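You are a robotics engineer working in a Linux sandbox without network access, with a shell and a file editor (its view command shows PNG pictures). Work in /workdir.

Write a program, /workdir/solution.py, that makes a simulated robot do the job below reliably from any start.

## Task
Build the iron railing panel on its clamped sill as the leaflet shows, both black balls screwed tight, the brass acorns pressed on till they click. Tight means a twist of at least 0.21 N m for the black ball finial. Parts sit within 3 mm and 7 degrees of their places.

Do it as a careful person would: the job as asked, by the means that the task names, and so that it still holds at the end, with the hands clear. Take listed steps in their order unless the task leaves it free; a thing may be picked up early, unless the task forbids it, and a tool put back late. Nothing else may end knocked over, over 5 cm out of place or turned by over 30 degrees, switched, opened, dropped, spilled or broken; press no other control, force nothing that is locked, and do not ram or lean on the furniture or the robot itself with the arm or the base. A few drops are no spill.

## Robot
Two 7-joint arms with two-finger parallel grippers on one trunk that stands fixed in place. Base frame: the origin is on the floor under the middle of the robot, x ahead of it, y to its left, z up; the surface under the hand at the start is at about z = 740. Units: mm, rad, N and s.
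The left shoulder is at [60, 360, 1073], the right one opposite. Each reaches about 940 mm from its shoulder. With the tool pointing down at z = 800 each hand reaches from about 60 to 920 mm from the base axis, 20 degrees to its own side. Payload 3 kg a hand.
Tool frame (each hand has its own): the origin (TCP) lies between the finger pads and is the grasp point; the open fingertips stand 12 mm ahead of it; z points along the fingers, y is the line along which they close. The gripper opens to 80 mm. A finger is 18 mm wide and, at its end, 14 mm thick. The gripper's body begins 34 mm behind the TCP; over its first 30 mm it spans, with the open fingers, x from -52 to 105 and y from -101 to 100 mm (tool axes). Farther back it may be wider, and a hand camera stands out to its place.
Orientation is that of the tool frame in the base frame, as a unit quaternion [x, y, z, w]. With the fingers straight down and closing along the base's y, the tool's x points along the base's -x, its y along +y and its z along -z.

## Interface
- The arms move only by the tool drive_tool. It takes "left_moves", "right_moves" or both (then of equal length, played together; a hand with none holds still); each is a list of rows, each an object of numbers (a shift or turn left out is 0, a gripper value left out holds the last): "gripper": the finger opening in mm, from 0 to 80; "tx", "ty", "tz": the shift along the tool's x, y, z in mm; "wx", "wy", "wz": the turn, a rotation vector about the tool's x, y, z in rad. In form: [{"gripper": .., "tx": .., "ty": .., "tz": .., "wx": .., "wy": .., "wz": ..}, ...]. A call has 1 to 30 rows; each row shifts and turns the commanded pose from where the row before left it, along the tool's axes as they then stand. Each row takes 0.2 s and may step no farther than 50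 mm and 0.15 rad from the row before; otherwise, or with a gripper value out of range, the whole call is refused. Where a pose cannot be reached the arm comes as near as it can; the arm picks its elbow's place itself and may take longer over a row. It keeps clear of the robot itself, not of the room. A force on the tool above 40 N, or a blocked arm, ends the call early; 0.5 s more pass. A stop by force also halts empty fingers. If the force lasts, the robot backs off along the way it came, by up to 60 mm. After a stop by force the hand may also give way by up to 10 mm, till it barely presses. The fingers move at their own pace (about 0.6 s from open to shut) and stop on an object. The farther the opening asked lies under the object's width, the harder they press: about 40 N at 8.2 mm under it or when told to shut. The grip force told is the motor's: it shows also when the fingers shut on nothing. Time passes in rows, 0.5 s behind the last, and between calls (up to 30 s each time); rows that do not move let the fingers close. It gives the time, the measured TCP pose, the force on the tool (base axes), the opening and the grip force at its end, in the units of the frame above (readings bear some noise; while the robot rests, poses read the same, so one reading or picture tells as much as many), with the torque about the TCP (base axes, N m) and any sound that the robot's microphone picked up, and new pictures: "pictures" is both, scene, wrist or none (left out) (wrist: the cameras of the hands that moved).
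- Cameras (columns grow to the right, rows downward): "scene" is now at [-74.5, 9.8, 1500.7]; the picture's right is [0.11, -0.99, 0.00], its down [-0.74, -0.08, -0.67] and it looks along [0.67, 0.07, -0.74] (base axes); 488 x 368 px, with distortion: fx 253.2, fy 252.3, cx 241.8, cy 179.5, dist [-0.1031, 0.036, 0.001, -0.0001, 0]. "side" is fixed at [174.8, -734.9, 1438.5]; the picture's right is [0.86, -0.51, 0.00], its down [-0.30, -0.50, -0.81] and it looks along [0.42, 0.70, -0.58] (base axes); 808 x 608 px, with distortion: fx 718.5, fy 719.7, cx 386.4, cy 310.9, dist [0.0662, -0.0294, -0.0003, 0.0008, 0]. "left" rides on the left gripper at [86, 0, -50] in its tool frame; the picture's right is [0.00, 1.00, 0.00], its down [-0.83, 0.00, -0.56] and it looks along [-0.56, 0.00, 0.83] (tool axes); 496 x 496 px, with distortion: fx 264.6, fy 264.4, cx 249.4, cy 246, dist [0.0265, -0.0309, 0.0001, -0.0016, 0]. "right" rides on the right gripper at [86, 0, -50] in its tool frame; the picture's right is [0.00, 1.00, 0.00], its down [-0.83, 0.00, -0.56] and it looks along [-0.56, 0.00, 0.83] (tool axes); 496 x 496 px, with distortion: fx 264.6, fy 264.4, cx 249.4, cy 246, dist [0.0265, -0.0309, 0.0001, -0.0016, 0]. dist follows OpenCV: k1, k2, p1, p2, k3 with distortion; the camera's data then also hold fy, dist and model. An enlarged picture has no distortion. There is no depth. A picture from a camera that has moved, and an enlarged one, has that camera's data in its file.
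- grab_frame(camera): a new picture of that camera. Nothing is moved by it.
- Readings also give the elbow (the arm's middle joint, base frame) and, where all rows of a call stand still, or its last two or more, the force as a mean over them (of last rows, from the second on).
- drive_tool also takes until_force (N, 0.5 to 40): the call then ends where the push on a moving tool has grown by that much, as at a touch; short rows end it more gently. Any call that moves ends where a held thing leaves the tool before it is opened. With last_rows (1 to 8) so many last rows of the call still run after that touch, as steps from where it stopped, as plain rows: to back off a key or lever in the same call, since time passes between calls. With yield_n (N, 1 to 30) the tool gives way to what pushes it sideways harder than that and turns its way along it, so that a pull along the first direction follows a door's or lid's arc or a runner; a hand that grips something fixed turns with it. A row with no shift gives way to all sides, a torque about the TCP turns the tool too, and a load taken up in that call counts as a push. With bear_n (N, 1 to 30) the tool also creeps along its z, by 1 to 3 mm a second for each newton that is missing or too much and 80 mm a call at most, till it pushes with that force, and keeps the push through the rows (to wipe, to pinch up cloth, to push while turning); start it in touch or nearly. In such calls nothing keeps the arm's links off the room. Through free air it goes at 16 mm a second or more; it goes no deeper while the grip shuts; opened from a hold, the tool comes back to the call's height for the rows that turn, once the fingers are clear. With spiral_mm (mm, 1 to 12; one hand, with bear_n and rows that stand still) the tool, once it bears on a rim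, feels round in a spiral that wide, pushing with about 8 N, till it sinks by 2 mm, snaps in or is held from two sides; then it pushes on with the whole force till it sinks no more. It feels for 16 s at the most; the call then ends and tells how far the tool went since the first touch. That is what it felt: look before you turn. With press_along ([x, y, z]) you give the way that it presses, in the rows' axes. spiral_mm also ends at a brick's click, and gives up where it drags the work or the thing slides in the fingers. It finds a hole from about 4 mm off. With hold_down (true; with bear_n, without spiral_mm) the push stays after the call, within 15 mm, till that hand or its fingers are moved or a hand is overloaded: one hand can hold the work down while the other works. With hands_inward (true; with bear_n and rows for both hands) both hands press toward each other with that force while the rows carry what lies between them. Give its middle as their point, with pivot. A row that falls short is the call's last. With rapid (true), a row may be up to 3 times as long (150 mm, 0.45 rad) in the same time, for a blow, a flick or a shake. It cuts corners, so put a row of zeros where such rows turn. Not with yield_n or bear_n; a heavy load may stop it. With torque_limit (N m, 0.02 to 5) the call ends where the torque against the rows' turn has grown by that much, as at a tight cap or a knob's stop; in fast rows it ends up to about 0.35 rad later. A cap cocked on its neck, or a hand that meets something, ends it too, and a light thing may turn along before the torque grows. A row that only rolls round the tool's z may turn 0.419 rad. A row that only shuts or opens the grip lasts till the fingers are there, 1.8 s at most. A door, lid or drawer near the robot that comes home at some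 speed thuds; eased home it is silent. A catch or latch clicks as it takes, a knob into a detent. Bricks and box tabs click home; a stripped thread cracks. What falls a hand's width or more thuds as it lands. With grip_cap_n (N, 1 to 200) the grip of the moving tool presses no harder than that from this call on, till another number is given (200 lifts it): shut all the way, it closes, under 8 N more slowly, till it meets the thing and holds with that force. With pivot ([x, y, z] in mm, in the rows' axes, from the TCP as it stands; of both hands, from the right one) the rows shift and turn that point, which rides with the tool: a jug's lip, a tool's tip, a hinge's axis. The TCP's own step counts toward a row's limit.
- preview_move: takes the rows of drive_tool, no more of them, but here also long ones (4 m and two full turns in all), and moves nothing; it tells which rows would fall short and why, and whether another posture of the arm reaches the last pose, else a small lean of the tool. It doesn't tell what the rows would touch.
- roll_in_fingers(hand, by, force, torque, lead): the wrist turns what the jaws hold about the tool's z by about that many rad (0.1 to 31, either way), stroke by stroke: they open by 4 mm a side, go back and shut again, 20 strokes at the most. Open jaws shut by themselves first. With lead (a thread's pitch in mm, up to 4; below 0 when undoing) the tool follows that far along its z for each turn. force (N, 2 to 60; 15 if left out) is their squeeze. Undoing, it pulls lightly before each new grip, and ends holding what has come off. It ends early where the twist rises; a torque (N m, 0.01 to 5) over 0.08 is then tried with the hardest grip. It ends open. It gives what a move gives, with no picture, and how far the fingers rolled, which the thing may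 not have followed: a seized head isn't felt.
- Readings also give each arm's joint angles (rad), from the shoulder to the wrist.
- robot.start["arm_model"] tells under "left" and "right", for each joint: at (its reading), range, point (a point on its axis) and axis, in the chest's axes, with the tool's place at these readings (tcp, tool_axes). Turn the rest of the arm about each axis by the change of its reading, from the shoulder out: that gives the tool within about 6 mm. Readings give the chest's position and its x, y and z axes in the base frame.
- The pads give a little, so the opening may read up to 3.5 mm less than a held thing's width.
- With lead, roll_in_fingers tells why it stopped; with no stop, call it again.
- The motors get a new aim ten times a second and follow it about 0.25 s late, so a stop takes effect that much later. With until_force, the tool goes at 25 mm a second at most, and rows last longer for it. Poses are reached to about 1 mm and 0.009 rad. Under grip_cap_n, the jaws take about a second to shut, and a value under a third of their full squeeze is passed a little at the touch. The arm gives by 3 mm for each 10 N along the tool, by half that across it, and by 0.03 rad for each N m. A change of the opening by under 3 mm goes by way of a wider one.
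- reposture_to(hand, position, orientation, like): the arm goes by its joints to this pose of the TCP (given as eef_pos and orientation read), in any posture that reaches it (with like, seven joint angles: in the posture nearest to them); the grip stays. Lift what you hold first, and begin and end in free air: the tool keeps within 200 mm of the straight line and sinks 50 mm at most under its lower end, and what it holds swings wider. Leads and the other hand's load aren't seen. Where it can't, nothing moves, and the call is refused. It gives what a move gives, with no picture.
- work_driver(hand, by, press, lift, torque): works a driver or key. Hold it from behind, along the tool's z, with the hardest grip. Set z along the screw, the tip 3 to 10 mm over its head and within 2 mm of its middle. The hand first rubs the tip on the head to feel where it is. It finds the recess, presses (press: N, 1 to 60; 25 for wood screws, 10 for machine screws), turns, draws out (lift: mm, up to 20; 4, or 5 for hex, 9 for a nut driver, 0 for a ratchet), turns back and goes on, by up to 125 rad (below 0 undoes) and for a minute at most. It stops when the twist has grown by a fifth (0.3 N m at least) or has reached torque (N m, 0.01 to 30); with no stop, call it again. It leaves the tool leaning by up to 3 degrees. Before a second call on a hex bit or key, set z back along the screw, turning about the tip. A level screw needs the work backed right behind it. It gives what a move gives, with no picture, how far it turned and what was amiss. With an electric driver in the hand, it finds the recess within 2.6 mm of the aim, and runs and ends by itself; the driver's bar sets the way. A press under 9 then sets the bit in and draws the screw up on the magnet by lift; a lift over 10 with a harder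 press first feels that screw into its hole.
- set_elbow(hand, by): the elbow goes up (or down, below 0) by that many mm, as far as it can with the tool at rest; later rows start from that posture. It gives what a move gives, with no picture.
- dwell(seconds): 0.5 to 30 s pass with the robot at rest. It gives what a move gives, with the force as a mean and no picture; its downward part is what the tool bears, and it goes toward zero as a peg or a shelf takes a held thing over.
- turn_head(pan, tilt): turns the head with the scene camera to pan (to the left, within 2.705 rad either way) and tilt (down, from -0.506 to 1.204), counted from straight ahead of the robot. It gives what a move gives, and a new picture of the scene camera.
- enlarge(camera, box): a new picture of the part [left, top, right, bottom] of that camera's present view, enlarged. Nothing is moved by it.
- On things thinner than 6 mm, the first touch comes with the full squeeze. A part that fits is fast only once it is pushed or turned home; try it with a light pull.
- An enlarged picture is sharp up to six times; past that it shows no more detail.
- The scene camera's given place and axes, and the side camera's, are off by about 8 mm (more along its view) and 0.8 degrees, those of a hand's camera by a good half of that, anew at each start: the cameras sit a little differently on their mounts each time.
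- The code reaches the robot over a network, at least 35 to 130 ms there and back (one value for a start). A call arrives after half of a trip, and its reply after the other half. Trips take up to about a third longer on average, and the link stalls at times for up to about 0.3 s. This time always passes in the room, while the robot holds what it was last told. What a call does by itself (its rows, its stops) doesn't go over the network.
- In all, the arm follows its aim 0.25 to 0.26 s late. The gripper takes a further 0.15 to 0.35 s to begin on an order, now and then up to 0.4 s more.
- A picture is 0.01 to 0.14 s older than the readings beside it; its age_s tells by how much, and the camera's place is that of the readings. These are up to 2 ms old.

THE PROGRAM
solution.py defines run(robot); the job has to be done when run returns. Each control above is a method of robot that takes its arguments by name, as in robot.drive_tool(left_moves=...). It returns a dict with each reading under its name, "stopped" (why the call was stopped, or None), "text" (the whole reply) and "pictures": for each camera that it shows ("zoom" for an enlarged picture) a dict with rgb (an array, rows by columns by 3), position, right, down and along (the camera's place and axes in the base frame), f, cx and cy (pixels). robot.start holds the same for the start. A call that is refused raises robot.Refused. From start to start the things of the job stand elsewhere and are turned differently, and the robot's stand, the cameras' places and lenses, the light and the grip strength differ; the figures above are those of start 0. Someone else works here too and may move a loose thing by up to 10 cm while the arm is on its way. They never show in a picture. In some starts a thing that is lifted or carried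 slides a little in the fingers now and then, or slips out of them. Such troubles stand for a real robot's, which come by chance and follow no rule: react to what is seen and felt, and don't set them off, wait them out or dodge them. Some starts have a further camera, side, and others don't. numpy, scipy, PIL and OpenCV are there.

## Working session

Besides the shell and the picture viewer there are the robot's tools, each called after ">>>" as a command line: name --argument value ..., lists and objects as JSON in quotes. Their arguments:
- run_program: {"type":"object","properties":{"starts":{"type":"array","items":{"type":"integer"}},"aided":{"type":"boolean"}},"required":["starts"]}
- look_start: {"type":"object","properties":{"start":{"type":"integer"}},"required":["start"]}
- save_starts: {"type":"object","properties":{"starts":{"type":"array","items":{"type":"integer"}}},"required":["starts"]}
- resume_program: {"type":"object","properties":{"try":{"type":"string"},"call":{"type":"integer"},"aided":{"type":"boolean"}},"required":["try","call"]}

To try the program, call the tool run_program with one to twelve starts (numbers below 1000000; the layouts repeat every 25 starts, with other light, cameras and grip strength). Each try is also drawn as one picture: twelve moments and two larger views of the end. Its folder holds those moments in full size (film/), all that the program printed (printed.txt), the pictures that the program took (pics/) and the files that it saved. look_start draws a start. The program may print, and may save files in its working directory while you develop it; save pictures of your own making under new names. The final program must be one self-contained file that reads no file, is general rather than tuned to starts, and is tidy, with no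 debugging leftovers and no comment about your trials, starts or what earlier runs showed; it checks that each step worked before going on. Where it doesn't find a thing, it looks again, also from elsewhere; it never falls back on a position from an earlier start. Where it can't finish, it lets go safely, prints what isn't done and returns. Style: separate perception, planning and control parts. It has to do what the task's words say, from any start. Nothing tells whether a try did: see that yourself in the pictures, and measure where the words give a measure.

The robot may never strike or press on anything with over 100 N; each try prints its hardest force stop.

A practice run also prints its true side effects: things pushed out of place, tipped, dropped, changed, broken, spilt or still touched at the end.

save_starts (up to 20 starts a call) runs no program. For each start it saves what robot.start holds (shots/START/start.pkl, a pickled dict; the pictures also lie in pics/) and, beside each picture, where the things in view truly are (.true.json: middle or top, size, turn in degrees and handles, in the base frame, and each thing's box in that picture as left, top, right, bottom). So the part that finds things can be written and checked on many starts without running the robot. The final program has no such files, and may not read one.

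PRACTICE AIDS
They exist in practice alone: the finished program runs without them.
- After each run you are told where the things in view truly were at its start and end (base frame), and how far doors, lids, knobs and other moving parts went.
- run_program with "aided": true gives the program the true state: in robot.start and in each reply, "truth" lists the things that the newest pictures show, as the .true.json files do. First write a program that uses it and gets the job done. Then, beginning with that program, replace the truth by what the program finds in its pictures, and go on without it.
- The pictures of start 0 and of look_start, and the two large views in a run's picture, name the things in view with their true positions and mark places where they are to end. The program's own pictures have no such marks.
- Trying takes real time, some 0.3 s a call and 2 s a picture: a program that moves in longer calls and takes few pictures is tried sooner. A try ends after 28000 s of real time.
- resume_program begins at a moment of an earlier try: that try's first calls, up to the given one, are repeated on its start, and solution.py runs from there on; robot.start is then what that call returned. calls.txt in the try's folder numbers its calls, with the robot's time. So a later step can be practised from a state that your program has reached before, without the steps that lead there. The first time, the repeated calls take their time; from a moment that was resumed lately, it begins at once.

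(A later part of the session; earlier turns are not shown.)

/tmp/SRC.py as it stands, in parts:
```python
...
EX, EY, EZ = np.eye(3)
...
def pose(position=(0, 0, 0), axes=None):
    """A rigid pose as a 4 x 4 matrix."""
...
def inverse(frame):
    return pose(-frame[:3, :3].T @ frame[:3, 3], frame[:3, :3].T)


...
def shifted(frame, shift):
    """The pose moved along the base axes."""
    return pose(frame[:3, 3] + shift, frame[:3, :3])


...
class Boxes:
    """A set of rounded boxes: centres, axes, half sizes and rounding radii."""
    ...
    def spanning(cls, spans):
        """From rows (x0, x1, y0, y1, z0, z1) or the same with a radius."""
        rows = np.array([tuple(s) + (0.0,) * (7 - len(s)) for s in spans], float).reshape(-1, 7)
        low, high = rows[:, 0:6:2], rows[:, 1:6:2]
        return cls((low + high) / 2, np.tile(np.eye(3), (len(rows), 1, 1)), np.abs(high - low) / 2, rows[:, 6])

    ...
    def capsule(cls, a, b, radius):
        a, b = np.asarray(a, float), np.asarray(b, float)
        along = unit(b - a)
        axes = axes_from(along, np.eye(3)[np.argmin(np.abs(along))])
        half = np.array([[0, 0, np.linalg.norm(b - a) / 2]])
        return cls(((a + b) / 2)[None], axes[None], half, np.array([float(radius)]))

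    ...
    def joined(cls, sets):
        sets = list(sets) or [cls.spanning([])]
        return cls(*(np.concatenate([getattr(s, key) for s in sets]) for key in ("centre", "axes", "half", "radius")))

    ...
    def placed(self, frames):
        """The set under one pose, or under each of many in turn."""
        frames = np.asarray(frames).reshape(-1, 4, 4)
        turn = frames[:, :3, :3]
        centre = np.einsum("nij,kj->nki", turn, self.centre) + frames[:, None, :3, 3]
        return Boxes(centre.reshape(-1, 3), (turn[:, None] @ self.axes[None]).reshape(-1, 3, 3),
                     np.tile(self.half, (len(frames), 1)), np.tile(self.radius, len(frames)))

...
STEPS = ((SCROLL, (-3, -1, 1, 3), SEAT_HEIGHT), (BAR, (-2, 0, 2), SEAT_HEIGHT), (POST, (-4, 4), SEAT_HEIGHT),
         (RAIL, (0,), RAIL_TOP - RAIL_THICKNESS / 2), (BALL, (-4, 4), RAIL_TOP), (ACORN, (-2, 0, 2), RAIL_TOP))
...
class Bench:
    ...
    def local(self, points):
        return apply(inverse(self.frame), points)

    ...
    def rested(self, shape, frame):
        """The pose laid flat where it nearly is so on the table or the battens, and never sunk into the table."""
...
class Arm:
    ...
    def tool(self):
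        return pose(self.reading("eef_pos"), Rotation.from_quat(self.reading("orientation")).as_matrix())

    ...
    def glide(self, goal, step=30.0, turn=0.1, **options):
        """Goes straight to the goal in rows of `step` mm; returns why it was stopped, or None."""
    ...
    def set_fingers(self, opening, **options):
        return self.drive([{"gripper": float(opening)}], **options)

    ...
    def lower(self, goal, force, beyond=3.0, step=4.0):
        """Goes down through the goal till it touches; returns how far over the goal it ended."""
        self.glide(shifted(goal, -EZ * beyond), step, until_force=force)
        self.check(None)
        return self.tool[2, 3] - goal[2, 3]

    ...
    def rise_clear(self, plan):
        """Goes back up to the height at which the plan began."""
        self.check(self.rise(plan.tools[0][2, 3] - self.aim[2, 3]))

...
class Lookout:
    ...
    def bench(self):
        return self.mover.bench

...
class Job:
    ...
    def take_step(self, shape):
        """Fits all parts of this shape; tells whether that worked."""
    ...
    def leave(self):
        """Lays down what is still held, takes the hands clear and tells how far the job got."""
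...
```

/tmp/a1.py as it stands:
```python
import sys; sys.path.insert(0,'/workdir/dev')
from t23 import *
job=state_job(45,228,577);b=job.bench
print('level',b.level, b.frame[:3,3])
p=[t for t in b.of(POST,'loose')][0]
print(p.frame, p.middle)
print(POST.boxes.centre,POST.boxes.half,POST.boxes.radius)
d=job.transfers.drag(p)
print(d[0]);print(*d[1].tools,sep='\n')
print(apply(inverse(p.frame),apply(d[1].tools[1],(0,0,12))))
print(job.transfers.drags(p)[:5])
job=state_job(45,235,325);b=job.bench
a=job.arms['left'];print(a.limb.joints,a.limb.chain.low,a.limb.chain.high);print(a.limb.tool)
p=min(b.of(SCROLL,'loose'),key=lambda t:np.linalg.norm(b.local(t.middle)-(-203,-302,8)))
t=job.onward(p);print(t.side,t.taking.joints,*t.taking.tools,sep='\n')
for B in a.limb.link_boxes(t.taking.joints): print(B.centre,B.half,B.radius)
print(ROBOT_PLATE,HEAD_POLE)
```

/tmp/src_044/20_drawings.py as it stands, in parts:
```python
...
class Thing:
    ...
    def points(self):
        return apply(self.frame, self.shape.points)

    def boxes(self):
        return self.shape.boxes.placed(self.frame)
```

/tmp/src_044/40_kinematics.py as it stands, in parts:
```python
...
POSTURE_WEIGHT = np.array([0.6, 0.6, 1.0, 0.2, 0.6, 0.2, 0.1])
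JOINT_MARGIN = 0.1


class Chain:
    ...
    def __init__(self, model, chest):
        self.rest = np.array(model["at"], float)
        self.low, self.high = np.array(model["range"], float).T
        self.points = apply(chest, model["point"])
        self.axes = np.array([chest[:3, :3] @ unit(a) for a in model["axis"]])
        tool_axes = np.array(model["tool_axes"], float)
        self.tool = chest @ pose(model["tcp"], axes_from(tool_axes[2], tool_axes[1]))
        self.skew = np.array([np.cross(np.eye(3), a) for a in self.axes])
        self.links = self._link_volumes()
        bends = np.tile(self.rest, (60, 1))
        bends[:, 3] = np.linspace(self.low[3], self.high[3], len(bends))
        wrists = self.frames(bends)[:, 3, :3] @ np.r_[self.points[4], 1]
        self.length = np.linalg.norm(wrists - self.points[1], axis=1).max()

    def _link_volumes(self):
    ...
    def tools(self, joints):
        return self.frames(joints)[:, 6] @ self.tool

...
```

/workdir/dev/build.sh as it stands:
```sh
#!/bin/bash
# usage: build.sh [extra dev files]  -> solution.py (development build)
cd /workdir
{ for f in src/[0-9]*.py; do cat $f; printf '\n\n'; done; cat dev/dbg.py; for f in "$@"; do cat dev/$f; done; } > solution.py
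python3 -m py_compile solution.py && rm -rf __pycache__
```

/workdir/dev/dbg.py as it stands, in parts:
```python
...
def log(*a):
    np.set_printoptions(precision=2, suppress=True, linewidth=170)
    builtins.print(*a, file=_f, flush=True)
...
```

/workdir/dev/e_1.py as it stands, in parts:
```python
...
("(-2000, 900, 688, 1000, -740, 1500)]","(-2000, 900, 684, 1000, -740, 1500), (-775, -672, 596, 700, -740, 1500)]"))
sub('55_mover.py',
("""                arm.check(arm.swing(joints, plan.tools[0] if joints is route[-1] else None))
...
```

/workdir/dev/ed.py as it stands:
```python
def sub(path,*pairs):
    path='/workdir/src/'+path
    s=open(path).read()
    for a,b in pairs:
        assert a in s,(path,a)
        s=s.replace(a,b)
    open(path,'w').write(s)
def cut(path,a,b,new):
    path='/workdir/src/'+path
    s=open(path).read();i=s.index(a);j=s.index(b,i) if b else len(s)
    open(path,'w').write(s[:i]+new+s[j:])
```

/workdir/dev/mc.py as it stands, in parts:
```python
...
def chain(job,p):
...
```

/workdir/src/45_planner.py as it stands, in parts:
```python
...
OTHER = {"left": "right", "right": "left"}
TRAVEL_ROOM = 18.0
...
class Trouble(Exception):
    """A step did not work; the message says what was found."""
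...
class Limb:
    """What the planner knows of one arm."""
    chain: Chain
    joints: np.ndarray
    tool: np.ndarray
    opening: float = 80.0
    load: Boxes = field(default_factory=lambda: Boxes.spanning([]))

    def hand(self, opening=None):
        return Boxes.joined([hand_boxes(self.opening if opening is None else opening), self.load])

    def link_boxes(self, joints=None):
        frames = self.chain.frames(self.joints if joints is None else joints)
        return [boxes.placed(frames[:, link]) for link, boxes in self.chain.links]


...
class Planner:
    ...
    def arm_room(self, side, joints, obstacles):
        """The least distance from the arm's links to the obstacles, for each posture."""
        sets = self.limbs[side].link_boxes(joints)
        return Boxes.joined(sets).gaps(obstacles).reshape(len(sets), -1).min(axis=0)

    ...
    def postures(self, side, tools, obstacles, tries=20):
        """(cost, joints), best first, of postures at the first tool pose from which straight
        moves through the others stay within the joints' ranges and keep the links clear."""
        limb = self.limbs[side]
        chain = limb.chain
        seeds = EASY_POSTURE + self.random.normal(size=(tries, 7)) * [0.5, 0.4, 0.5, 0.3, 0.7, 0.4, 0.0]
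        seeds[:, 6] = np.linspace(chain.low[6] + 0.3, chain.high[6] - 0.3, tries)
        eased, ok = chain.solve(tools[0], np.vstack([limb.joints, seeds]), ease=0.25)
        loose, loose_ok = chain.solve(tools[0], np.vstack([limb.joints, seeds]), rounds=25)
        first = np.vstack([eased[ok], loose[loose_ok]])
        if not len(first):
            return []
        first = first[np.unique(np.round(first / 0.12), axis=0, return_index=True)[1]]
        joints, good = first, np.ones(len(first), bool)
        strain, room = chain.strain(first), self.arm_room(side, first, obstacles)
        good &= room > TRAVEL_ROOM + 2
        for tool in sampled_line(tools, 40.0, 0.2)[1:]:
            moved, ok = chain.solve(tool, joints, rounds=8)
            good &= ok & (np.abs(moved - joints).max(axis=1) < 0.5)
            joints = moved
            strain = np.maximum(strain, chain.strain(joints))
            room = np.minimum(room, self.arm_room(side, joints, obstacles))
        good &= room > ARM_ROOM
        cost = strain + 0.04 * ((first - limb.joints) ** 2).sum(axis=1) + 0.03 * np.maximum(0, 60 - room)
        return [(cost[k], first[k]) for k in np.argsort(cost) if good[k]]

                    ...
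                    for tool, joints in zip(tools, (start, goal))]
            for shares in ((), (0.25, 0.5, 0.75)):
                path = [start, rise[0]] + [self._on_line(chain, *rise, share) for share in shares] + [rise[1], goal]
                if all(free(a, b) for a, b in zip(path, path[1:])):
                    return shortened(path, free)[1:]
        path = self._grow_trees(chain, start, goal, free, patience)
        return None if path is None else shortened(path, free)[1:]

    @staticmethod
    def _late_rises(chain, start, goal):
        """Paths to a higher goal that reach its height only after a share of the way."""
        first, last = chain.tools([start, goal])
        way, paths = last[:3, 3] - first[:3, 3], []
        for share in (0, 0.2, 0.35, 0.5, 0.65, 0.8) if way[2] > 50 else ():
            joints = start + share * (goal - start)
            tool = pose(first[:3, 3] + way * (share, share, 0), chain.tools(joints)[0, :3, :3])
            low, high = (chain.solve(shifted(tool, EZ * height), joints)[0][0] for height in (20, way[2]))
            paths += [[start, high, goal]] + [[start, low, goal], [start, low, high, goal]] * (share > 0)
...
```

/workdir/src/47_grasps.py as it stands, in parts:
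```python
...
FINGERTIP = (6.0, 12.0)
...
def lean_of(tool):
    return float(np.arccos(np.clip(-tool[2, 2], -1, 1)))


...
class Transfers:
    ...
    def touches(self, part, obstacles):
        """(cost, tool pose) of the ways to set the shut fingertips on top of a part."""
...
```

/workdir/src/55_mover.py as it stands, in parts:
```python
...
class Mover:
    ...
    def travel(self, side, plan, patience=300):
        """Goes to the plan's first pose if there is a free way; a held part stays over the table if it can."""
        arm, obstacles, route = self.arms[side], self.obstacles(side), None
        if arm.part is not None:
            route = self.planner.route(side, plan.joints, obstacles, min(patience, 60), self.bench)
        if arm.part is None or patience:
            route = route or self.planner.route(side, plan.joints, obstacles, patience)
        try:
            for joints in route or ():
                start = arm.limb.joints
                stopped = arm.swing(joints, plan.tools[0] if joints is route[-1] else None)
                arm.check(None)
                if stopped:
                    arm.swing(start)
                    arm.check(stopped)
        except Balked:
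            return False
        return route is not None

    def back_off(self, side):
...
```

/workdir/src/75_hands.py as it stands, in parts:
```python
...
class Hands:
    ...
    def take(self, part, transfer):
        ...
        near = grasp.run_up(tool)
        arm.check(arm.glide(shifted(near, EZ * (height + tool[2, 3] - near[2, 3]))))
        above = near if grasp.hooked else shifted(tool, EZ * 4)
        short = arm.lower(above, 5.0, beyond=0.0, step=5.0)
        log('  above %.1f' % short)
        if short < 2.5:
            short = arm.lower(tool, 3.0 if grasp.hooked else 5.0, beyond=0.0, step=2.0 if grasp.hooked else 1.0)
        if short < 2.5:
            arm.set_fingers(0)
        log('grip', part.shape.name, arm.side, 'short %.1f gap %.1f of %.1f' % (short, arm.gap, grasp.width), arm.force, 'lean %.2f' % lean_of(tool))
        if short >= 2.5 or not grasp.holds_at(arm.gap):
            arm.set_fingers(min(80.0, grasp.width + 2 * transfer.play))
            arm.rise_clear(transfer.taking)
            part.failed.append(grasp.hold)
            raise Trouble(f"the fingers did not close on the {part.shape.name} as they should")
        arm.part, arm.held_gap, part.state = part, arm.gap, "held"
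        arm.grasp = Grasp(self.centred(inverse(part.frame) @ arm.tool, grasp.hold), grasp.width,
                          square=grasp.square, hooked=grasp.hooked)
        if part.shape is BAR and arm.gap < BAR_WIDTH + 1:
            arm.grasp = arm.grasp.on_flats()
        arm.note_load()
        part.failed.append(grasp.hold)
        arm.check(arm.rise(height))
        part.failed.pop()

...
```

View /workdir/runs/045_start235/film.png

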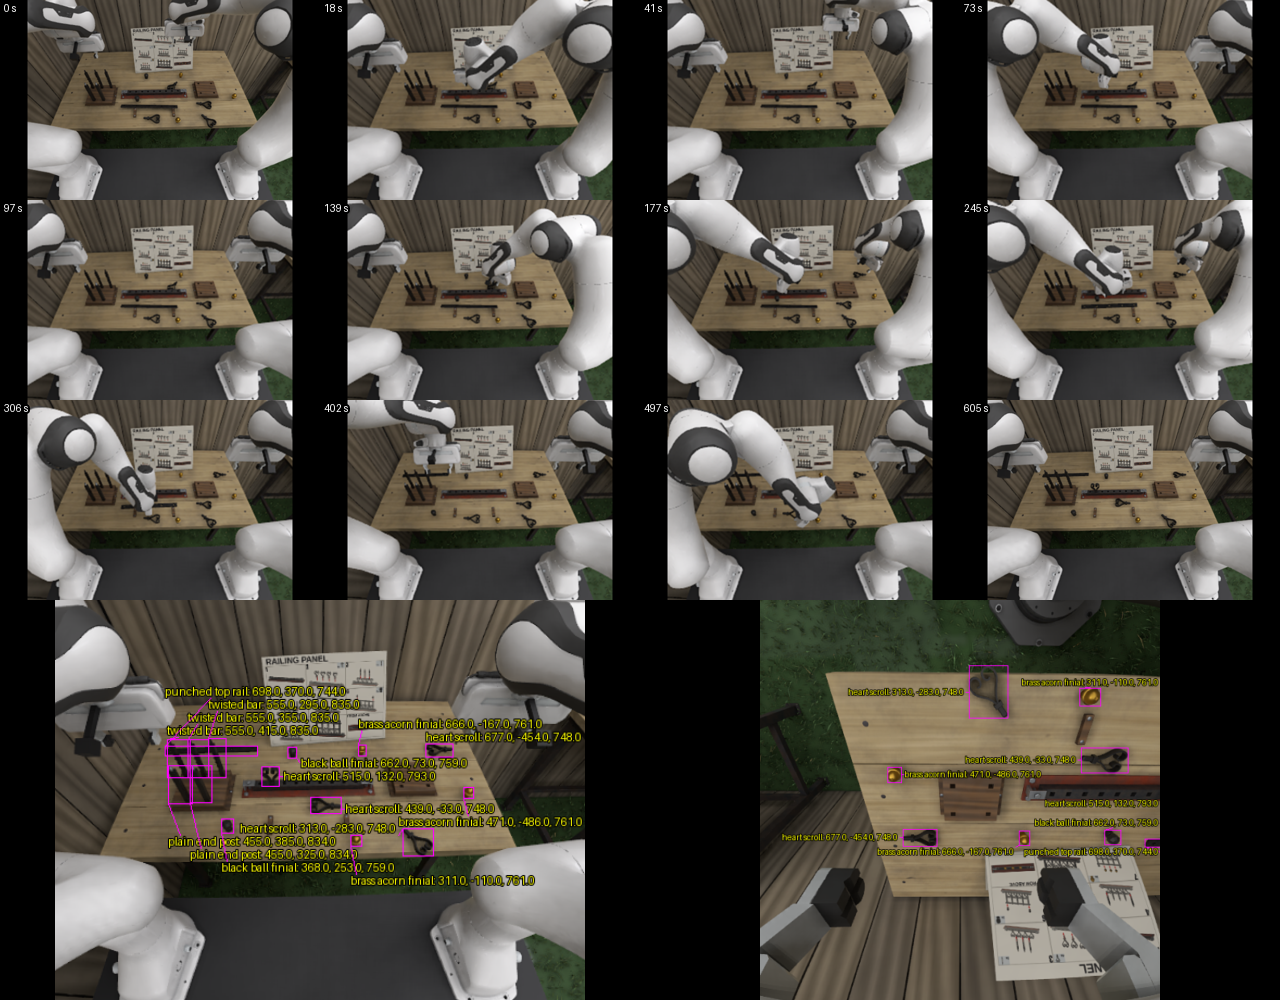

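```bash
cd /workdir; grep -h "^drag\|dragged" runs/0[34]*/out.txt | cut -c1-150 | tail -40; grep -n "FINGERTIP\|\.failed\|\.trail" src/*.py; grep -n "class Thing" -A28 src/*.py | cut -c1-170; grep -n "def capsule" -B1 -A10 src/10_geometry.py
```

```text
drag bar [ 29.21 536.14   8.45] [-25.     0.19   0.  ] [-0.6 -0.2  0.6] lean 0.00
  dragged [ 3.7 -0.9  9.3] [-20.9   0.8  -0.3]
drag bar [ 12.23 536.51   8.59] [-50.     0.26   0.  ] [-0.5 -0.1  0.1] lean 0.00
  dragged [-1.6  0.   9.8] [-47.7   0.6  -0.3]
drag bar [-28.4  537.21   8.56] [-25.   0.   0.] [ 0.6 -0.6  0. ] lean 0.00
  dragged [ 3.8 -0.2  8.1] [-22.3   0.    0. ]
drag bar [-46.32 537.6    8.48] [-50.    -0.06   0.  ] [-0.1  1.1 -0.4] lean 0.00
  dragged [3.2 0.  8.9] [-46.6   0.1  -0.1]
drag bar [-91.76 537.6    8.49] [-25.    -0.14   0.  ] [-0.1  0.1 -1. ] lean 0.00
  dragged [3.6 0.4 7.9] [-23.    0.4   0. ]
drag bar [-109.22  538.73    8.5 ] [-50.    -0.38   0.  ] [-0.1 -0.1  1.1] lean 0.00
  dragged [ 2.8 -0.4  9.8] [-46.5  -0.2  -0.3]
drag bar [-148.08  539.14    8.53] [-25.    -0.35   0.  ] [-0.3  0.1 -0.4] lean 0.00
  dragged [ 2.9 -0.7  9. ] [-22.7  -0.6  -0.5]
drag bar [-170.35  538.87    9.17] [-17.38 -17.97   0.  ] [ 0.1  0.4 -0.1] lean 0.00
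  dragged [1.7 2.9 8.3] [-16.2 -16.4  -0.1]
drag scroll [ 75.81 109.81  17.48] [-23.45  76.49   0.  ] [-0.1 -0.3 -0.1] lean 0.15
  dragged [0.1 0.  0.2] [-22.8  75.5 -25.4]
drag rail [-82.87   9.05   4.  ] [12.18 21.83  0.  ] [ 0.6 -0.2  0.2] lean 0.00
  dragged [-1.2 -4.2  8.2] [13.1 18.7  0.1]
drag rail [-69.98  27.65   4.  ] [ 6.04 24.26  0.  ] [ 1.  -0.9 -1. ] lean 0.15
  dragged [0.1 0.6 9. ] [ 6.5 24.2 -0.4]
drag rail [-63.28  51.53   4.  ] [-18.14  17.2    0.  ] [ 0.2  0.2 -0.1] lean 0.15
  dragged [ 3.2 -3.5  9.1] [-16.5  14.7   0. ]
drag rail [-79.35  66.31   4.  ] [-8.37 23.56  0.  ] [-0.7  0.   0.1] lean 0.00
  dragged [ 0.5 -1.   8. ] [-7.1 23.1 -0.2]
drag rail [-86.46  89.     4.  ] [-10.13 119.57   0.  ] [-0.9  0.8 -0.1] lean 0.00
  dragged [ 2.4 -3.1  8.1] [-10.2 117.8   0. ]
drag post [  48.68 -167.08    7.78] [24.99  0.76  0.  ] [0.1 0.2 0.1] lean 0.00
  dragged [ 0.  -0.8  1.5] [23.5  0.8 -0.1]
drag post [  72.13 -165.97    7.78] [24.99 -0.69  0.  ] [0.1 0.3 0.5] lean 0.00
  dragged [-2.7 -0.2  8.3] [24.7  0.6  0. ]
drag post [  94.83 -164.74    7.78] [  28.56 -116.55    0.  ] [ 0.4 -0.6 -0.1] lean 0.00
  dragged [-2.2  3.7  9.6] [  30.5 -113.7   -0.1]
drag bar [46.75 31.72  8.25] [ 51.37 224.19   0.  ] [0.5 0.  0.8] lean 0.30
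  dragged [-0.7 -2.2  9. ] [ 50.1 222.9  -0.2]
drag acorn [ 50.17 -50.67  13.97] [  95.94 -209.04    0.  ] [ 0.3 -0.2  1. ] lean 0.45
  dragged [-0.6 -0.2  1.8] [ 20.5 -45.  -23.6]
drag acorn [ 49.7  -64.27  13.94] [  87.83 -212.57    0.  ] [-0.1 -0.6  1. ] lean 0.45
  dragged [-1.4  0.4  2.5] [ 23.7 -57.7 -23.8]
src/47_grasps.py:12:FINGERTIP = (6.0, 12.0)
src/47_grasps.py:192:                 + sum(np.abs(grasp.hold - hold)[:3, :3].max() < 0.3 for hold in part.failed), grasp, play)
src/47_grasps.py:289:                    returns = sum(max(0.0, 1 - np.linalg.norm(middle - spot) / 50) for spot in part.trail)
src/47_grasps.py:304:                touch = pose(tip, axes) @ pose((-FINGERTIP[0] * np.sign(lean), 0, -FINGERTIP[1]))
src/75_hands.py:42:            part.failed.append(grasp.hold)
src/75_hands.py:50:        part.failed.append(grasp.hold)
src/75_hands.py:52:        part.failed.pop()
src/75_hands.py:59:        part.trail.append(part.middle)
src/75_hands.py:128:            arm.rise(self.bench.level + FINGERTIP[1] - top[2, 3], 5.0, until_force=3.0)
src/20_drawings.py:203:class Thing:
src/20_drawings.py-204-    """A thing on the bench; its state is fixed, loose, held, fitted or missing.
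src/20_drawings.py-205-
src/20_drawings.py-206-    `views` show it where it is, `failed` are the holds that did not work on it,
src/20_drawings.py-207-    and `trail` the spots that it was dragged from."""
src/20_drawings.py-208-    shape: Shape
src/20_drawings.py-209-    frame: np.ndarray
src/20_drawings.py-210-    state: str = "loose"
src/20_drawings.py-211-    views: list = field(default_factory=list)
src/20_drawings.py-212-    failed: list = field(default_factory=list)
src/20_drawings.py-213-    trail: list = field(default_factory=list)
src/20_drawings.py-214-
src/20_drawings.py-215-    @property
src/20_drawings.py-216-    def middle(self):
src/20_drawings.py-217-        return apply(self.frame, self.shape.middle)
src/20_drawings.py-218-
src/20_drawings.py-219-    @property
src/20_drawings.py-220-    def points(self):
src/20_drawings.py-221-        return apply(self.frame, self.shape.points)
src/20_drawings.py-222-
src/20_drawings.py-223-    def boxes(self):
src/20_drawings.py-224-        return self.shape.boxes.placed(self.frame)
102-    @classmethod
103:    def capsule(cls, a, b, radius):
104-        a, b = np.asarray(a, float), np.asarray(b, float)
105-        along = unit(b - a)
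106-        axes = axes_from(along, np.eye(3)[np.argmin(np.abs(along))])
107-        half = np.array([[0, 0, np.linalg.norm(b - a) / 2]])
108-        return cls(((a + b) / 2)[None], axes[None], half, np.array([float(radius)]))
109-
110-    @classmethod
111-    def joined(cls, sets):
112-        sets = list(sets) or [cls.spanning([])]
113-        return cls(*(np.concatenate([getattr(s, key) for s in sets]) for key in ("centre", "axes", "half", "radius")))
```

```bash
cd /workdir/dev; cat > /tmp/ed1.py <<'E'
from ed import *
sub('40_kinematics.py',
("        self.links = self._link_volumes()\n",
 "        self.links = self._link_volumes()\n        self.column = Boxes.capsule(self.points[1], self.points[1] - EZ * COLUMN_HEIGHT, COLUMN_RADIUS)\n"),
("JOINT_MARGIN = 0.1\n","JOINT_MARGIN = 0.1\nCOLUMN_HEIGHT, COLUMN_RADIUS = 333.0, 90.0\n"))
sub('45_planner.py',
('''    """What the planner knows of one arm."""''','''    """What the planner knows of one arm; `refused` are the postures that the robot would not go to."""'''),
("    load: Boxes = field(default_factory=lambda: Boxes.spanning([]))\n",
 "    load: Boxes = field(default_factory=lambda: Boxes.spanning([]))\n    refused: list = field(default_factory=list)\n"),
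('''        """The least distance from the arm's links to the obstacles, for each posture."""
        sets = self.limbs[side].link_boxes(joints)
''','''        """The least distance from the arm's links to the obstacles and the other arm's column, for each posture."""
        sets = self.limbs[side].link_boxes(joints)
        obstacles = Boxes.joined([obstacles, self.limbs[OTHER[side]].chain.column])
'''),
("        good &= room > TRAVEL_ROOM + 2\n",
 "        good &= room > TRAVEL_ROOM + 2\n        for refused in limb.refused:\n            good &= np.abs(first - refused).max(axis=1) > 0.3\n"))
sub('55_mover.py',
("        except Balked:\n            return False\n","        except Balked:\n            arm.limb.refused.append(plan.joints)\n            return False\n"))
sub('20_drawings.py',
("""    def boxes(self):
        return self.shape.boxes.placed(self.frame)""","""    def boxes(self):
        return self.shape.boxes.placed(self.frame)

    def failures(self, hold):
        \"\"\"How often a hand that was turned like this one has failed at the thing.\"\"\"
        return sum(np.abs(hold - failed)[:3, :3].max() < 0.3 for failed in self.failed)"""))
sub('47_grasps.py',
("FINGERTIP = (6.0, 12.0)","FINGERTIP = (8.0, 12.0)"),
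("""                 + sum(np.abs(grasp.hold - hold)[:3, :3].max() < 0.3 for hold in part.failed), grasp, play)
                for grasp, play in zip(grasps, plays) if play]""",
"""                 + part.failures(grasp.hold), grasp, play) for grasp, play in zip(grasps, plays) if play]"""),
("""                touch = pose(tip, axes) @ pose((-FINGERTIP[0] * np.sign(lean), 0, -FINGERTIP[1]))
                touches.append((abs(lean) + 1.5 * abs(offset) / part.shape.reach, touch))
""","""                touch = pose(tip, axes) @ pose((FINGERTIP[0] * np.sign(lean), 0, -FINGERTIP[1]))
                failures = part.failures(inverse(part.frame) @ touch)
                touches.append((abs(lean) + 1.5 * abs(offset) / part.shape.reach + failures, touch))
"""))
cut('75_hands.py',"        part.trail.append(part.middle)\n","    @staticmethod\n    def centred",
"""        arm.set_fingers(0)
        if abs(arm.lower(plan.tools[1], 3.0, beyond=7.0, step=3.0)) > 6.0:
            part.failed.append(inverse(part.frame) @ plan.tools[1])
            arm.rise_clear(plan)
            raise Trouble(f"the fingertips did not come down on the {part.shape.name}")
        touch = arm.tool
        log('drag', part.shape.name, self.bench.local(part.middle), shift, arm.force, 'lean %.2f' % lean_of(touch), 'short %.1f' % (touch[2, 3] - plan.tools[1][2, 3]))
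        part.trail.append(part.middle)
        arm.glide(shifted(arm.aim, shift), 3.0, bear_n=9.0, until_force=22.0, press_along=(-touch[2, :3]).tolist())
        arm.aim = arm.tool
        log('  dragged', arm.force, arm.tool[:3, 3] - touch[:3, 3])
        part.frame = self.bench.rested(part.shape, shifted(part.frame, arm.tool[:3, 3] - touch[:3, 3]))
        arm.rise_clear(plan)

""")
E
cat ed.py; PYTHONPATH=. python3 /tmp/ed1.py; sed -n 52,76p ../src/75_hands.py; python3 /tmp/a1.py 2>&1 | tail -42; cat res.py b5.py
```

```text
def sub(path,*pairs):
    path='/workdir/src/'+path
    s=open(path).read()
    for a,b in pairs:
        assert a in s,(path,a)
        s=s.replace(a,b)
    open(path,'w').write(s)
def cut(path,a,b,new):
    path='/workdir/src/'+path
    s=open(path).read();i=s.index(a);j=s.index(b,i) if b else len(s)
    open(path,'w').write(s[:i]+new+s[j:])
        part.failed.pop()

    def drag(self, part, side, plan):
        """Draws a part that the fingers cannot get round toward open table, under their tips."""
        arm, shift = self.arms[side], plan.tools[2][:3, 3] - plan.tools[1][:3, 3]
        self.mover.go(side, plan)
        part.views = []
        arm.set_fingers(0)
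        if abs(arm.lower(plan.tools[1], 3.0, beyond=7.0, step=3.0)) > 6.0:
            part.failed.append(inverse(part.frame) @ plan.tools[1])
            arm.rise_clear(plan)
            raise Trouble(f"the fingertips did not come down on the {part.shape.name}")
        touch = arm.tool
        log('drag', part.shape.name, self.bench.local(part.middle), shift, arm.force, 'lean %.2f' % lean_of(touch), 'short %.1f' % (touch[2, 3] - plan.tools[1][2, 3]))
        part.trail.append(part.middle)
        arm.glide(shifted(arm.aim, shift), 3.0, bear_n=9.0, until_force=22.0, press_along=(-touch[2, :3]).tolist())
        arm.aim = arm.tool
        log('  dragged', arm.force, arm.tool[:3, 3] - touch[:3, 3])
        part.frame = self.bench.rested(part.shape, shifted(part.frame, arm.tool[:3, 3] - touch[:3, 3]))
        arm.rise_clear(plan)

    @staticmethod
    def centred(hold, planned):
        """The hold once the pads have drawn the part into the middle between them and turned it flat."""
        offset = inverse(planned) @ hold
[[  0.    0.  -11. ]
 [  0.    0.   67.5]
 [  0.    0.  144.5]] [[ 5.   5.  11. ]
 [ 8.   8.  67.5]
 [ 4.   4.   9.5]] [0. 0. 0.]
right
[[  0.92  -0.26  -0.29 635.53]
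 [ -0.25  -0.97   0.08   3.91]
 [ -0.3    0.    -0.96 986.13]
 [  0.     0.     0.     1.  ]]
[[  0.92  -0.26  -0.29 635.53]
 [ -0.25  -0.97   0.08   3.91]
 [ -0.3    0.    -0.96 770.13]
 [  0.     0.     0.     1.  ]]
[[  0.92  -0.26  -0.29 629.42]
 [ -0.25  -0.97   0.08 -75.85]
 [ -0.3    0.    -0.96 770.13]
 [  0.     0.     0.     1.  ]]
[-10.36  -6.9   62.7 ]
[array([  73.52, -153.28,    0.  ]), array([ -6.1 , -79.77,   0.  ]), array([  42.41, -226.06,    0.  ]), array([  31.35, -167.08,    0.  ]), array([ -3.81, -49.85,   0.  ])]
[ 1.27  1.01  0.09  1.2  -0.74  1.45 -0.57] [-2.86 -1.73 -2.86  0.1  -2.86 -0.58 -3.65] [2.86 1.73 2.86 3.04 2.86 3.12 2.08]
[[   0.38    0.77    0.51  338.7 ]
 [   0.61   -0.62    0.48 -262.  ]
 [   0.69    0.13   -0.71  814.  ]
 [   0.      0.      0.      1.  ]]
left
[ 1.24  0.82 -0.01  1.56  0.01  0.77  1.92]
[[  -0.77   -0.64    0.    289.77]
 [  -0.64    0.77    0.   -302.38]
 [  -0.      0.     -1.    803.3 ]
 [   0.      0.      0.      1.  ]]
[[  -0.77   -0.64    0.    289.77]
 [  -0.64    0.77    0.   -302.38]
 [  -0.      0.     -1.    755.3 ]
 [   0.      0.      0.      1.  ]]
[[ 111.91  207.26 1224.35]] [[ 0.    0.   94.81]] [66.]
[[ 152.84   88.54 1229.09]] [[ 0.  0. 55.]] [62.]
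[[ 196.53  -37.84 1209.5 ]] [[ 0.    0.   77.01]] [66.]
[[ 172.55 -180.41 1078.62]] [[ 0.    0.   96.18]] [48.]
[[ 229.86 -230.21 1010.31]] [[ 0.   0.  37.5]] [52.]
[[ 289.77 -302.36 1002.81]] [[ 0.   0.  47.5]] [52.]
(-200, 175, -520, 520, 700, 740) (-160, -60, -45, 45, 740, 1560)
# usage: res.py RUN:START:CALL ... [body-file]  -> solution.py that resumes from those checkpoints
import sys,pickle,base64,subprocess
blobs=[];body='def body(job):\n    job.build()\n'
for a in sys.argv[1:]:
    if ':' not in a: body=open('/workdir/dev/'+a).read();continue
    run,st,call=map(int,a.split(':'))
    with open('/workdir/runs/%03d_start%d/states.pkl'%(run,st),'rb') as f:
        while True:
            d=pickle.load(f)
            if d['call']==call: break
    blobs.append(([float(x) for s in ('left','right') for x in d['arms'][s][0][:3,3]],base64.b64encode(pickle.dumps(d))))
open('/workdir/dev/_res.py','w').write('BLOBS=%r\n'%blobs+body+'''
def run(robot):
    here=np.r_[robot.start['left_eef_pos'],robot.start['right_eef_pos']]
    try: body(resumed(robot,min(BLOBS,key=lambda b:np.abs(here-b[0]).sum())[1]))
    except Exception: log(traceback.format_exc())
    log('time',time.time()-_t0,time.process_time())
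''')
subprocess.run(['/workdir/dev/build.sh','_res.py'])
def body(job):
    job.take_step(BAR)
```

```bash
cd /workdir/dev; cat > b6.py <<'E'
def body(job):
    all(job.take_step(s) for s,_,_ in STEPS)
    job.leave()
E
grep -n " 858.7 s\| 857.6 s" ../runs/045_start228/calls.txt; grep -c . ../runs/045_start228/calls.txt; sed -n 540,550p ../runs/045_start228/calls.txt; grep -n " 530.8 s" ../runs/045_start235/calls.txt;  sed -n 305,311p ../runs/045_start235/calls.txt; python3 res.py 45:228:551 45:235:309 b6.py
```

```text
546:546 857.6 s reposture_to
547:547 858.7 s dwell
1241
540 847.1 s drive_tool
541 849.9 s drive_tool
542 851.1 s drive_tool
543 852.2 s dwell
544 852.3 s enlarge
545 855.4 s reposture_to
546 857.6 s reposture_to
547 858.7 s dwell
548 858.8 s enlarge
549 862.3 s reposture_to
550 864.5 s reposture_to
308:308 530.8 s dwell
305 526.6 s reposture_to
306 528.8 s reposture_to
307 529.7 s reposture_to
308 530.8 s dwell
309 530.9 s enlarge
310 533.5 s reposture_to
311 534.6 s dwell
```

>>> resume_program --try "045_start228" --call 548

```text
start 228: the program ran to its end; ended at 1884 s after 445 calls; force stops 0; side effects: none; picture: runs/046_start228/film.png
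truly, at the start (base frame, mm): twisted bar middle [605.0, 465.0, 835.0], turned -90.0 degrees; twisted bar middle [605.0, 405.0, 835.0], turned -90.0 degrees; twisted bar middle [605.0, 345.0, 835.0], turned -90.0 degrees; plain end post middle [505.0, 435.0, 834.0], turned -90.0 degrees; plain end post middle [505.0, 375.0, 834.0], turned -90.0 degrees; heart scroll middle [352.0, -65.0, 748.0], turned -90.0 degrees; heart scroll middle [841.0, -280.0, 748.0], turned -3.0 degrees; heart scroll middle [520.0, -29.0, 760.0], turned 64.0 degrees; heart scroll middle [439.0, -391.0, 748.0], turned 96.0 degrees; punched top rail middle [462.0, 56.0, 752.0], turned -100.0 degrees; black ball finial middle [739.0, 404.0, 759.0], turned 18.0 degrees; black ball finial middle [366.0, 282.0, 759.0], turned -106.0 degrees; brass acorn finial middle [482.0, -187.0, 761.0], turned -158.0 degrees; brass acorn finial middle [415.0, -260.0, 761.0], turned -47.0 degrees; brass acorn finial middle [662.0, -261.0, 761.0], turned 98.0 degrees; leaflet middle [843.0, 56.0, 873.0], turned -95.0 degrees
truly, at the end (base frame, mm): twisted bar middle [565.0, 70.0, 836.0], turned -91.0 degrees; twisted bar middle [565.0, 144.0, 836.0], turned -90.0 degrees; twisted bar middle [565.0, -6.0, 836.0], turned -90.0 degrees; plain end post middle [564.0, -80.0, 835.0], turned -90.0 degrees; plain end post middle [565.0, 219.0, 835.0], turned 89.0 degrees; heart scroll middle [565.0, 32.0, 793.0], turned -90.0 degrees; heart scroll middle [565.0, -43.0, 793.0], turned 89.0 degrees; heart scroll middle [565.0, 182.0, 793.0], turned 90.0 degrees; heart scroll middle [565.0, 107.0, 793.0], turned 90.0 degrees; punched top rail middle [564.0, 71.0, 908.0], turned -90.0 degrees; black ball finial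 middle [565.0, 219.0, 931.0], turned 2.0 degrees; black ball finial middle [564.0, -80.0, 931.0], turned 48.0 degrees; brass acorn finial middle [565.0, -6.0, 934.0], turned -135.0 degrees; brass acorn finial middle [565.0, 144.0, 934.0], turned -2.0 degrees; brass acorn finial middle [565.0, 70.0, 934.0], turned 76.0 degrees
The panel is built.
```

>>> resume_program --try "045_start235" --call 309

```text
start 235: the program ran to its end; ended at 747 s after 121 calls; force stops 0; side effects: none; picture: runs/047_start235/film.png
truly, at the start (base frame, mm): twisted bar middle [555.0, 415.0, 835.0], turned -90.0 degrees; twisted bar middle [555.0, 355.0, 835.0], turned -90.0 degrees; twisted bar middle [555.0, 295.0, 835.0], turned -90.0 degrees; plain end post middle [455.0, 385.0, 834.0], turned -90.0 degrees; plain end post middle [455.0, 325.0, 834.0], turned -90.0 degrees; heart scroll middle [576.0, -108.0, 750.0], turned -127.0 degrees; heart scroll middle [422.0, -281.0, 748.0], turned -12.0 degrees; heart scroll middle [332.0, 35.0, 748.0], turned -5.0 degrees; heart scroll middle [313.0, -283.0, 748.0], turned -51.0 degrees; punched top rail middle [412.0, 51.0, 753.0], turned -93.0 degrees; black ball finial middle [468.0, 124.0, 759.0], turned 55.0 degrees; black ball finial middle [662.0, 73.0, 759.0], turned -97.0 degrees; brass acorn finial middle [666.0, -167.0, 761.0], turned 153.0 degrees; brass acorn finial middle [471.0, -486.0, 761.0], turned -135.0 degrees; brass acorn finial middle [311.0, -110.0, 761.0], turned -89.0 degrees; leaflet middle [822.0, -48.0, 873.0], turned -85.0 degrees
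truly, at the end (base frame, mm): twisted bar middle [555.0, 415.0, 835.0], turned -90.0 degrees; twisted bar middle [555.0, 355.0, 835.0], turned -90.0 degrees; twisted bar middle [555.0, 295.0, 835.0], turned -90.0 degrees; plain end post middle [455.0, 385.0, 834.0], turned -90.0 degrees; plain end post middle [455.0, 325.0, 834.0], turned -90.0 degrees; heart scroll middle [677.0, -454.0, 748.0], turned -180.0 degrees; heart scroll middle [515.0, -92.0, 793.0], turned -90.0 degrees; heart scroll middle [515.0, 132.0, 793.0], turned -90.0 degrees; heart scroll middle [313.0, -283.0, 748.0], turned -51.0 degrees; punched top rail middle [698.0, 370.0, 744.0], turned -90.0 degrees; black ball finial middle [368.0, 253.0, 759.0], turned 100.0 degrees; black ball finial middle [662.0, 73.0, 759.0], turned -97.0 degrees; brass acorn finial middle [666.0, -167.0, 761.0], turned 153.0 degrees; brass acorn finial middle [471.0, -486.0, 761.0], turned -135.0 degrees; brass acorn finial middle [311.0, -110.0, 761.0], turned -89.0 degrees
Setback: the scroll has slipped in the right hand.
Setback: no free way for the left arm.
Setback: no free way for the left arm.
Setback: no free way for the left arm.
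Setback: no free way for the left arm.
Setback: no free way for the left arm.
Setback: no free way for the left arm.
Setback: no free way for the left arm.
Setback: no free way for the left arm.
Setback: no free way for the left arm.
Setback: no free way for the left arm.
Setback: no free way for the left arm.
Not done: 2 x scroll, 3 x bar, 2 x post, 1 x rail, 2 x ball, 3 x acorn not fitted.
```

```bash
cd /workdir; grep -v "perch" runs/047_start235/out.txt | cut -c1-200 | head -70; grep -n "REFUSED" runs/047_start235/trace.txt | head; tail -42 runs/047_start235/trace.txt | cut -c1-200; grep "drag" runs/046_start228/out.txt
```

```text
inspect scroll [0, 1] 1.00 0.84 [-75.9  -52.11   7.75] (0.18637710793710358, 0.0007745086434179565)
transfer scroll [-75.9  -52.11   7.75] -> table [-115.   -349.5     7.75] right width 16 cost 4.01 leans 0.00 0.00
still there scroll 2 1.00 0.92 0.7
  above 0.3
grip scroll right short -0.3 gap 15.9 of 16.0 [0.4 0.4 0.2] lean 0.00
TROUBLE the scroll has slipped in the right hand 327 
-- call 327 t 564.7 real 386 cpu 6
  found? scroll [ -68.13 -204.54    7.1 ] 1.00 0.89
-- call 334 t 572.9 real 394 cpu 7
inspect scroll [5, 6] 1.00 0.82 [ -68.37 -205.18    7.75] (0.7217924303503134, 0.003251058656561853)
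transfer scroll [ -68.37 -205.18    7.75] -> table [-115.   -349.5     7.75] right width 16 cost 3.45 leans 0.00 0.00
still there scroll 7 1.00 0.90 0.8
  above -0.5
grip scroll right short -0.2 gap 15.5 of 16.0 [ 0.  -0.1  0.3] lean 0.00
set down scroll [-115.   -349.5     7.75] short -0.1
inspect scroll [8, 9] 1.00 0.85 [-114.53 -324.75    7.75] (0.7124860629521157, 0.007904143898435924)
-- call 363 t 622.1 real 431 cpu 13
-- call 363 t 622.1 real 435 cpu 17
transfer scroll [-114.53 -324.75    7.75] -> seat [   0.  -112.5   28.8] right width 52 cost 2.77 leans 0.79 0.79
still there scroll 10 1.00 0.74 0.2
  above -0.0
grip scroll right short -0.4 gap 51.6 of 52.0 [-0.3  0.7 -0.2] lean 0.79
held scroll [11, 12] 0.65 0.80 slide [-0.81 -0.08  0.7 ] turn [ -5.08 -31.34   5.83]
insert scroll [   0.  -112.5   28.8] short -0.3 [0.1 0.2 0. ] lean 0.75
seated? scroll [13, 14] 0.69 0.99 [-0.13  0.88 -0.22] lean 0.008
-- call 395 t 675.4 real 466 cpu 18
inspect scroll [15, 16, 17] 1.00 0.78 [-202.88 -302.51    7.75] (0.3071012972318458, 0.006111768142900912)
transfer scroll [-202.88 -302.51    7.75] -> seat [  0.  -37.5  28.8] left width 52 cost 6.86 leans 0.00 1.57
TROUBLE no free way for the left arm 409 
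-- call 409 t 698.9 real 479 cpu 20
transfer scroll [-202.88 -302.51    7.75] -> seat [  0.  -37.5  28.8] left width 52 cost 6.77 leans 0.00 1.57
TROUBLE no free way for the left arm 411 
-- call 411 t 704.3 real 481 cpu 21
transfer scroll [-202.88 -302.51    7.75] -> seat [  0.  -37.5  28.8] left width 52 cost 6.78 leans 0.00 1.57
TROUBLE no free way for the left arm 413 
-- call 413 t 708.4 real 483 cpu 21
transfer scroll [-202.88 -302.51    7.75] -> seat [  0.  -37.5  28.8] left width 52 cost 6.83 leans 0.00 1.57
TROUBLE no free way for the left arm 415 
-- call 415 t 712.3 real 485 cpu 22
transfer scroll [-202.88 -302.51    7.75] -> seat [  0.  -37.5  28.8] left width 52 cost 6.77 leans 0.00 1.57
TROUBLE no free way for the left arm 417 
-- call 417 t 716.4 real 487 cpu 22
transfer scroll [-202.88 -302.51    7.75] -> seat [  0.  -37.5  28.8] left width 52 cost 7.17 leans 0.00 1.57
TROUBLE no free way for the left arm 419 
-- call 419 t 720.3 real 489 cpu 23
transfer scroll [-202.88 -302.51    7.75] -> seat [  0.  -37.5  28.8] left width 52 cost 6.84 leans 0.00 1.57
TROUBLE no free way for the left arm 421 
-- call 421 t 724.3 real 491 cpu 23
transfer scroll [-202.88 -302.51    7.75] -> seat [  0.  -37.5  28.8] left width 52 cost 7.25 leans 0.00 1.57
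TROUBLE no free way for the left arm 423 
-- call 423 t 729.8 real 493 cpu 24
transfer scroll [-202.88 -302.51    7.75] -> seat [  0.  -37.5  28.8] left width 52 cost 7.26 leans 0.00 1.57
TROUBLE no free way for the left arm 425 
-- call 425 t 735.2 real 496 cpu 24
transfer scroll [-202.88 -302.51    7.75] -> seat [  0.  -37.5  28.8] left width 52 cost 6.95 leans 0.00 1.57
TROUBLE no free way for the left arm 427 
-- call 427 t 739.1 real 498 cpu 25
transfer scroll [-202.88 -302.51    7.75] -> seat [  0.  -37.5  28.8] left width 52 cost 6.74 leans 0.00 1.57
TROUBLE no free way for the left arm 429 
-- call 429 t 744.4 real 501 cpu 25
-- call 430 t 746.9 real 502 cpu 25
time 502.1009500026703 25.205779836
389 462/1.1 None enlarge {'camera': 'right', 'box': [86, 0, 399, 313]} ['1.56 times; it has an f, cx and cy of its own']
390 463/0.8 667.8 reposture_to {'hand': 'left'} [[329.6, 345.1, 1130.1], [0.3, -0.2, -0.1], 79.8, 0.1]
391 464/0.9 670.5 reposture_to {'hand': 'right'} [[529.2, -94.1, 872.1], [-0.3, 0.3, 0.5], 79.7, 0.0]
392 465/0.9 673.2 reposture_to {'hand': 'right'} [[513.5, -94.0, 887.9], [0.4, 0.3, 0.1], 79.7, 0.1]
393 465/0.4 674.3 reposture_to {'hand': 'right'} [[514.1, -94.0, 868.2], [0.5, 0.4, -0.1], 79.7, 0.2]
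394 466/0.3 675.4 dwell {'seconds': 0.5} []
395 466/0.6 None enlarge {'camera': 'right', 'box': [114, 114, 369, 369]} ['1.95 times; it has an f, cx and cy of its own']
396 467/0.7 677.4 reposture_to {'hand': 'right'} [[333.0, -283.8, 868.4], [1.3, 1.0, -0.2], 79.7, 0.1]
397 468/0.5 678.7 reposture_to {'hand': 'right'} [[333.4, -283.5, 819.9], [-0.1, 0.5, -0.4], 79.7, 0.1]
398 468/0.4 679.8 dwell {'seconds': 0.5} []
399 469/0.6 None enlarge {'camera': 'right', 'box': [111, 114, 366, 369]} ['1.95 times; it has an f, cx and cy of its own']
400 470/1.0 682.7 reposture_to {'hand': 'right'} [[417.7, -239.5, 825.1], [0.4, -0.4, -0.3], 79.7, 0.1]
401 471/1.2 685.3 reposture_to {'hand': 'right'} [[314.2, -285.6, 822.9], [0.5, 0.3, 0.3], 79.7, 0.1]
402 471/0.4 686.5 dwell {'seconds': 0.5} []
403 472/0.6 None enlarge {'camera': 'right', 'box': [114, 115, 368, 369]} ['1.96 times; it has an f, cx and cy of its own']
404 474/1.0 689.7 reposture_to {'hand': 'right'} [[315.7, -282.4, 823.1], [0.2, -0.2, -0.2], 79.7, 0.0]
405 474/0.3 690.8 dwell {'seconds': 0.5} []
406 475/0.7 None enlarge {'camera': 'right', 'box': [114, 116, 367, 369]} ['1.97 times; it has an f, cx and cy of its own']
407 477/1.2 694.6 reposture_to {'hand': 'right'} [[533.0, -309.1, 1027.5], [-0.3, -0.9, 1.1], 79.7, 0.0]
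408 478/1.1 697.2 reposture_to {'hand': 'right'} [[330.3, -344.8, 1130.3], [1.0, 0.2, 0.0], 79.7, 0.0]
409 479/0.6 698.9 reposture_to {'hand': 'right'} [[230.3, -560.4, 1159.4], [-0.4, 0.5, 0.5], 79.7, 0.1]
410 480/0.9 701.8 reposture_to {'hand': 'right'} [[330.5, -344.8, 1129.6], [0.2, 0.7, 0.2], 79.7, 0.1]
411 481/0.8 704.3 reposture_to {'hand': 'right'} [[230.5, -559.9, 1160.0], [0.3, 0.2, -0.1], 79.7, 0.0]
412 482/0.7 706.6 reposture_to {'hand': 'right'} [[330.6, -344.6, 1129.9], [-0.4, 0.2, 0.4], 79.7, 0.0]
413 483/0.6 708.4 reposture_to {'hand': 'right'} [[229.6, -559.9, 1160.1], [-0.2, 0.6, 0.4], 79.7, 0.0]
414 484/0.7 710.5 reposture_to {'hand': 'right'} [[331.0, -344.4, 1130.1], [-0.2, 0.0, 0.4], 79.7, 0.1]
415 485/0.7 712.3 reposture_to {'hand': 'right'} [[230.1, -560.1, 1159.5], [0.1, 0.8, -0.1], 79.7, 0.1]
416 486/0.8 714.6 reposture_to {'hand': 'right'} [[330.6, -344.3, 1130.2], [-0.1, -0.3, 0.2], 79.7, 0.1]
417 487/0.7 716.4 reposture_to {'hand': 'right'} [[230.4, -560.0, 1160.3], [0.8, 0.2, -0.1], 79.7, 0.0]
418 488/0.8 718.6 reposture_to {'hand': 'right'} [[330.4, -344.4, 1129.7], [-0.4, 0.5, -0.3], 79.7, 0.1]
419 489/0.7 720.3 reposture_to {'hand': 'right'} [[230.4, -560.3, 1159.9], [0.4, -0.3, 0.8], 79.7, 0.1]
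420 490/0.8 722.5 reposture_to {'hand': 'right'} [[330.7, -344.9, 1129.5], [-0.2, 0.7, 0.0], 79.7, 0.0]
421 491/0.7 724.3 reposture_to {'hand': 'right'} [[230.0, -559.8, 1159.8], [0.0, 0.7, 1.1], 79.7, 0.1]
422 492/1.1 727.2 reposture_to {'hand': 'right'} [[330.8, -344.9, 1130.0], [0.5, 0.3, -1.2], 79.7, 0.0]
423 493/0.9 729.8 reposture_to {'hand': 'right'} [[229.7, -560.3, 1160.4], [0.9, -0.4, 0.2], 79.7, 0.2]
424 495/1.1 732.6 reposture_to {'hand': 'right'} [[330.3, -344.9, 1129.7], [-0.4, -0.6, 0.8], 79.7, 0.1]
425 496/1.1 735.2 reposture_to {'hand': 'right'} [[230.8, -559.6, 1160.4], [-1.1, 0.4, 0.1], 79.7, 0.1]
426 497/0.9 737.3 reposture_to {'hand': 'right'} [[330.5, -344.8, 1129.8], [-0.3, 0.4, 0.3], 79.7, 0.0]
427 498/0.7 739.1 reposture_to {'hand': 'right'} [[230.1, -560.1, 1159.7], [-0.5, 0.1, -0.5], 79.7, 0.1]
428 500/1.7 742.0 reposture_to {'hand': 'right'} [[329.4, -345.6, 1130.1], [-0.3, 0.5, -0.7], 79.7, 0.0]
429 501/0.9 744.4 reposture_to {'hand': 'right'} [[230.9, -559.8, 1159.9], [0.3, -0.5, -0.8], 79.7, 0.1]
430 502/0.9 746.9 reposture_to {'hand': 'right'} [[329.6, -345.9, 1129.9], [-0.2, -1.0, -0.2], 79.7, 0.1]
drag post [ 51.88 -34.54  11.41] [  -1.17 -119.99    0.  ] [1.1 0.8 1. ] lean 0.45 short 0.6
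  dragged [-0.2  4.6  9.6] [   2.2 -117.5   -0.6]
```

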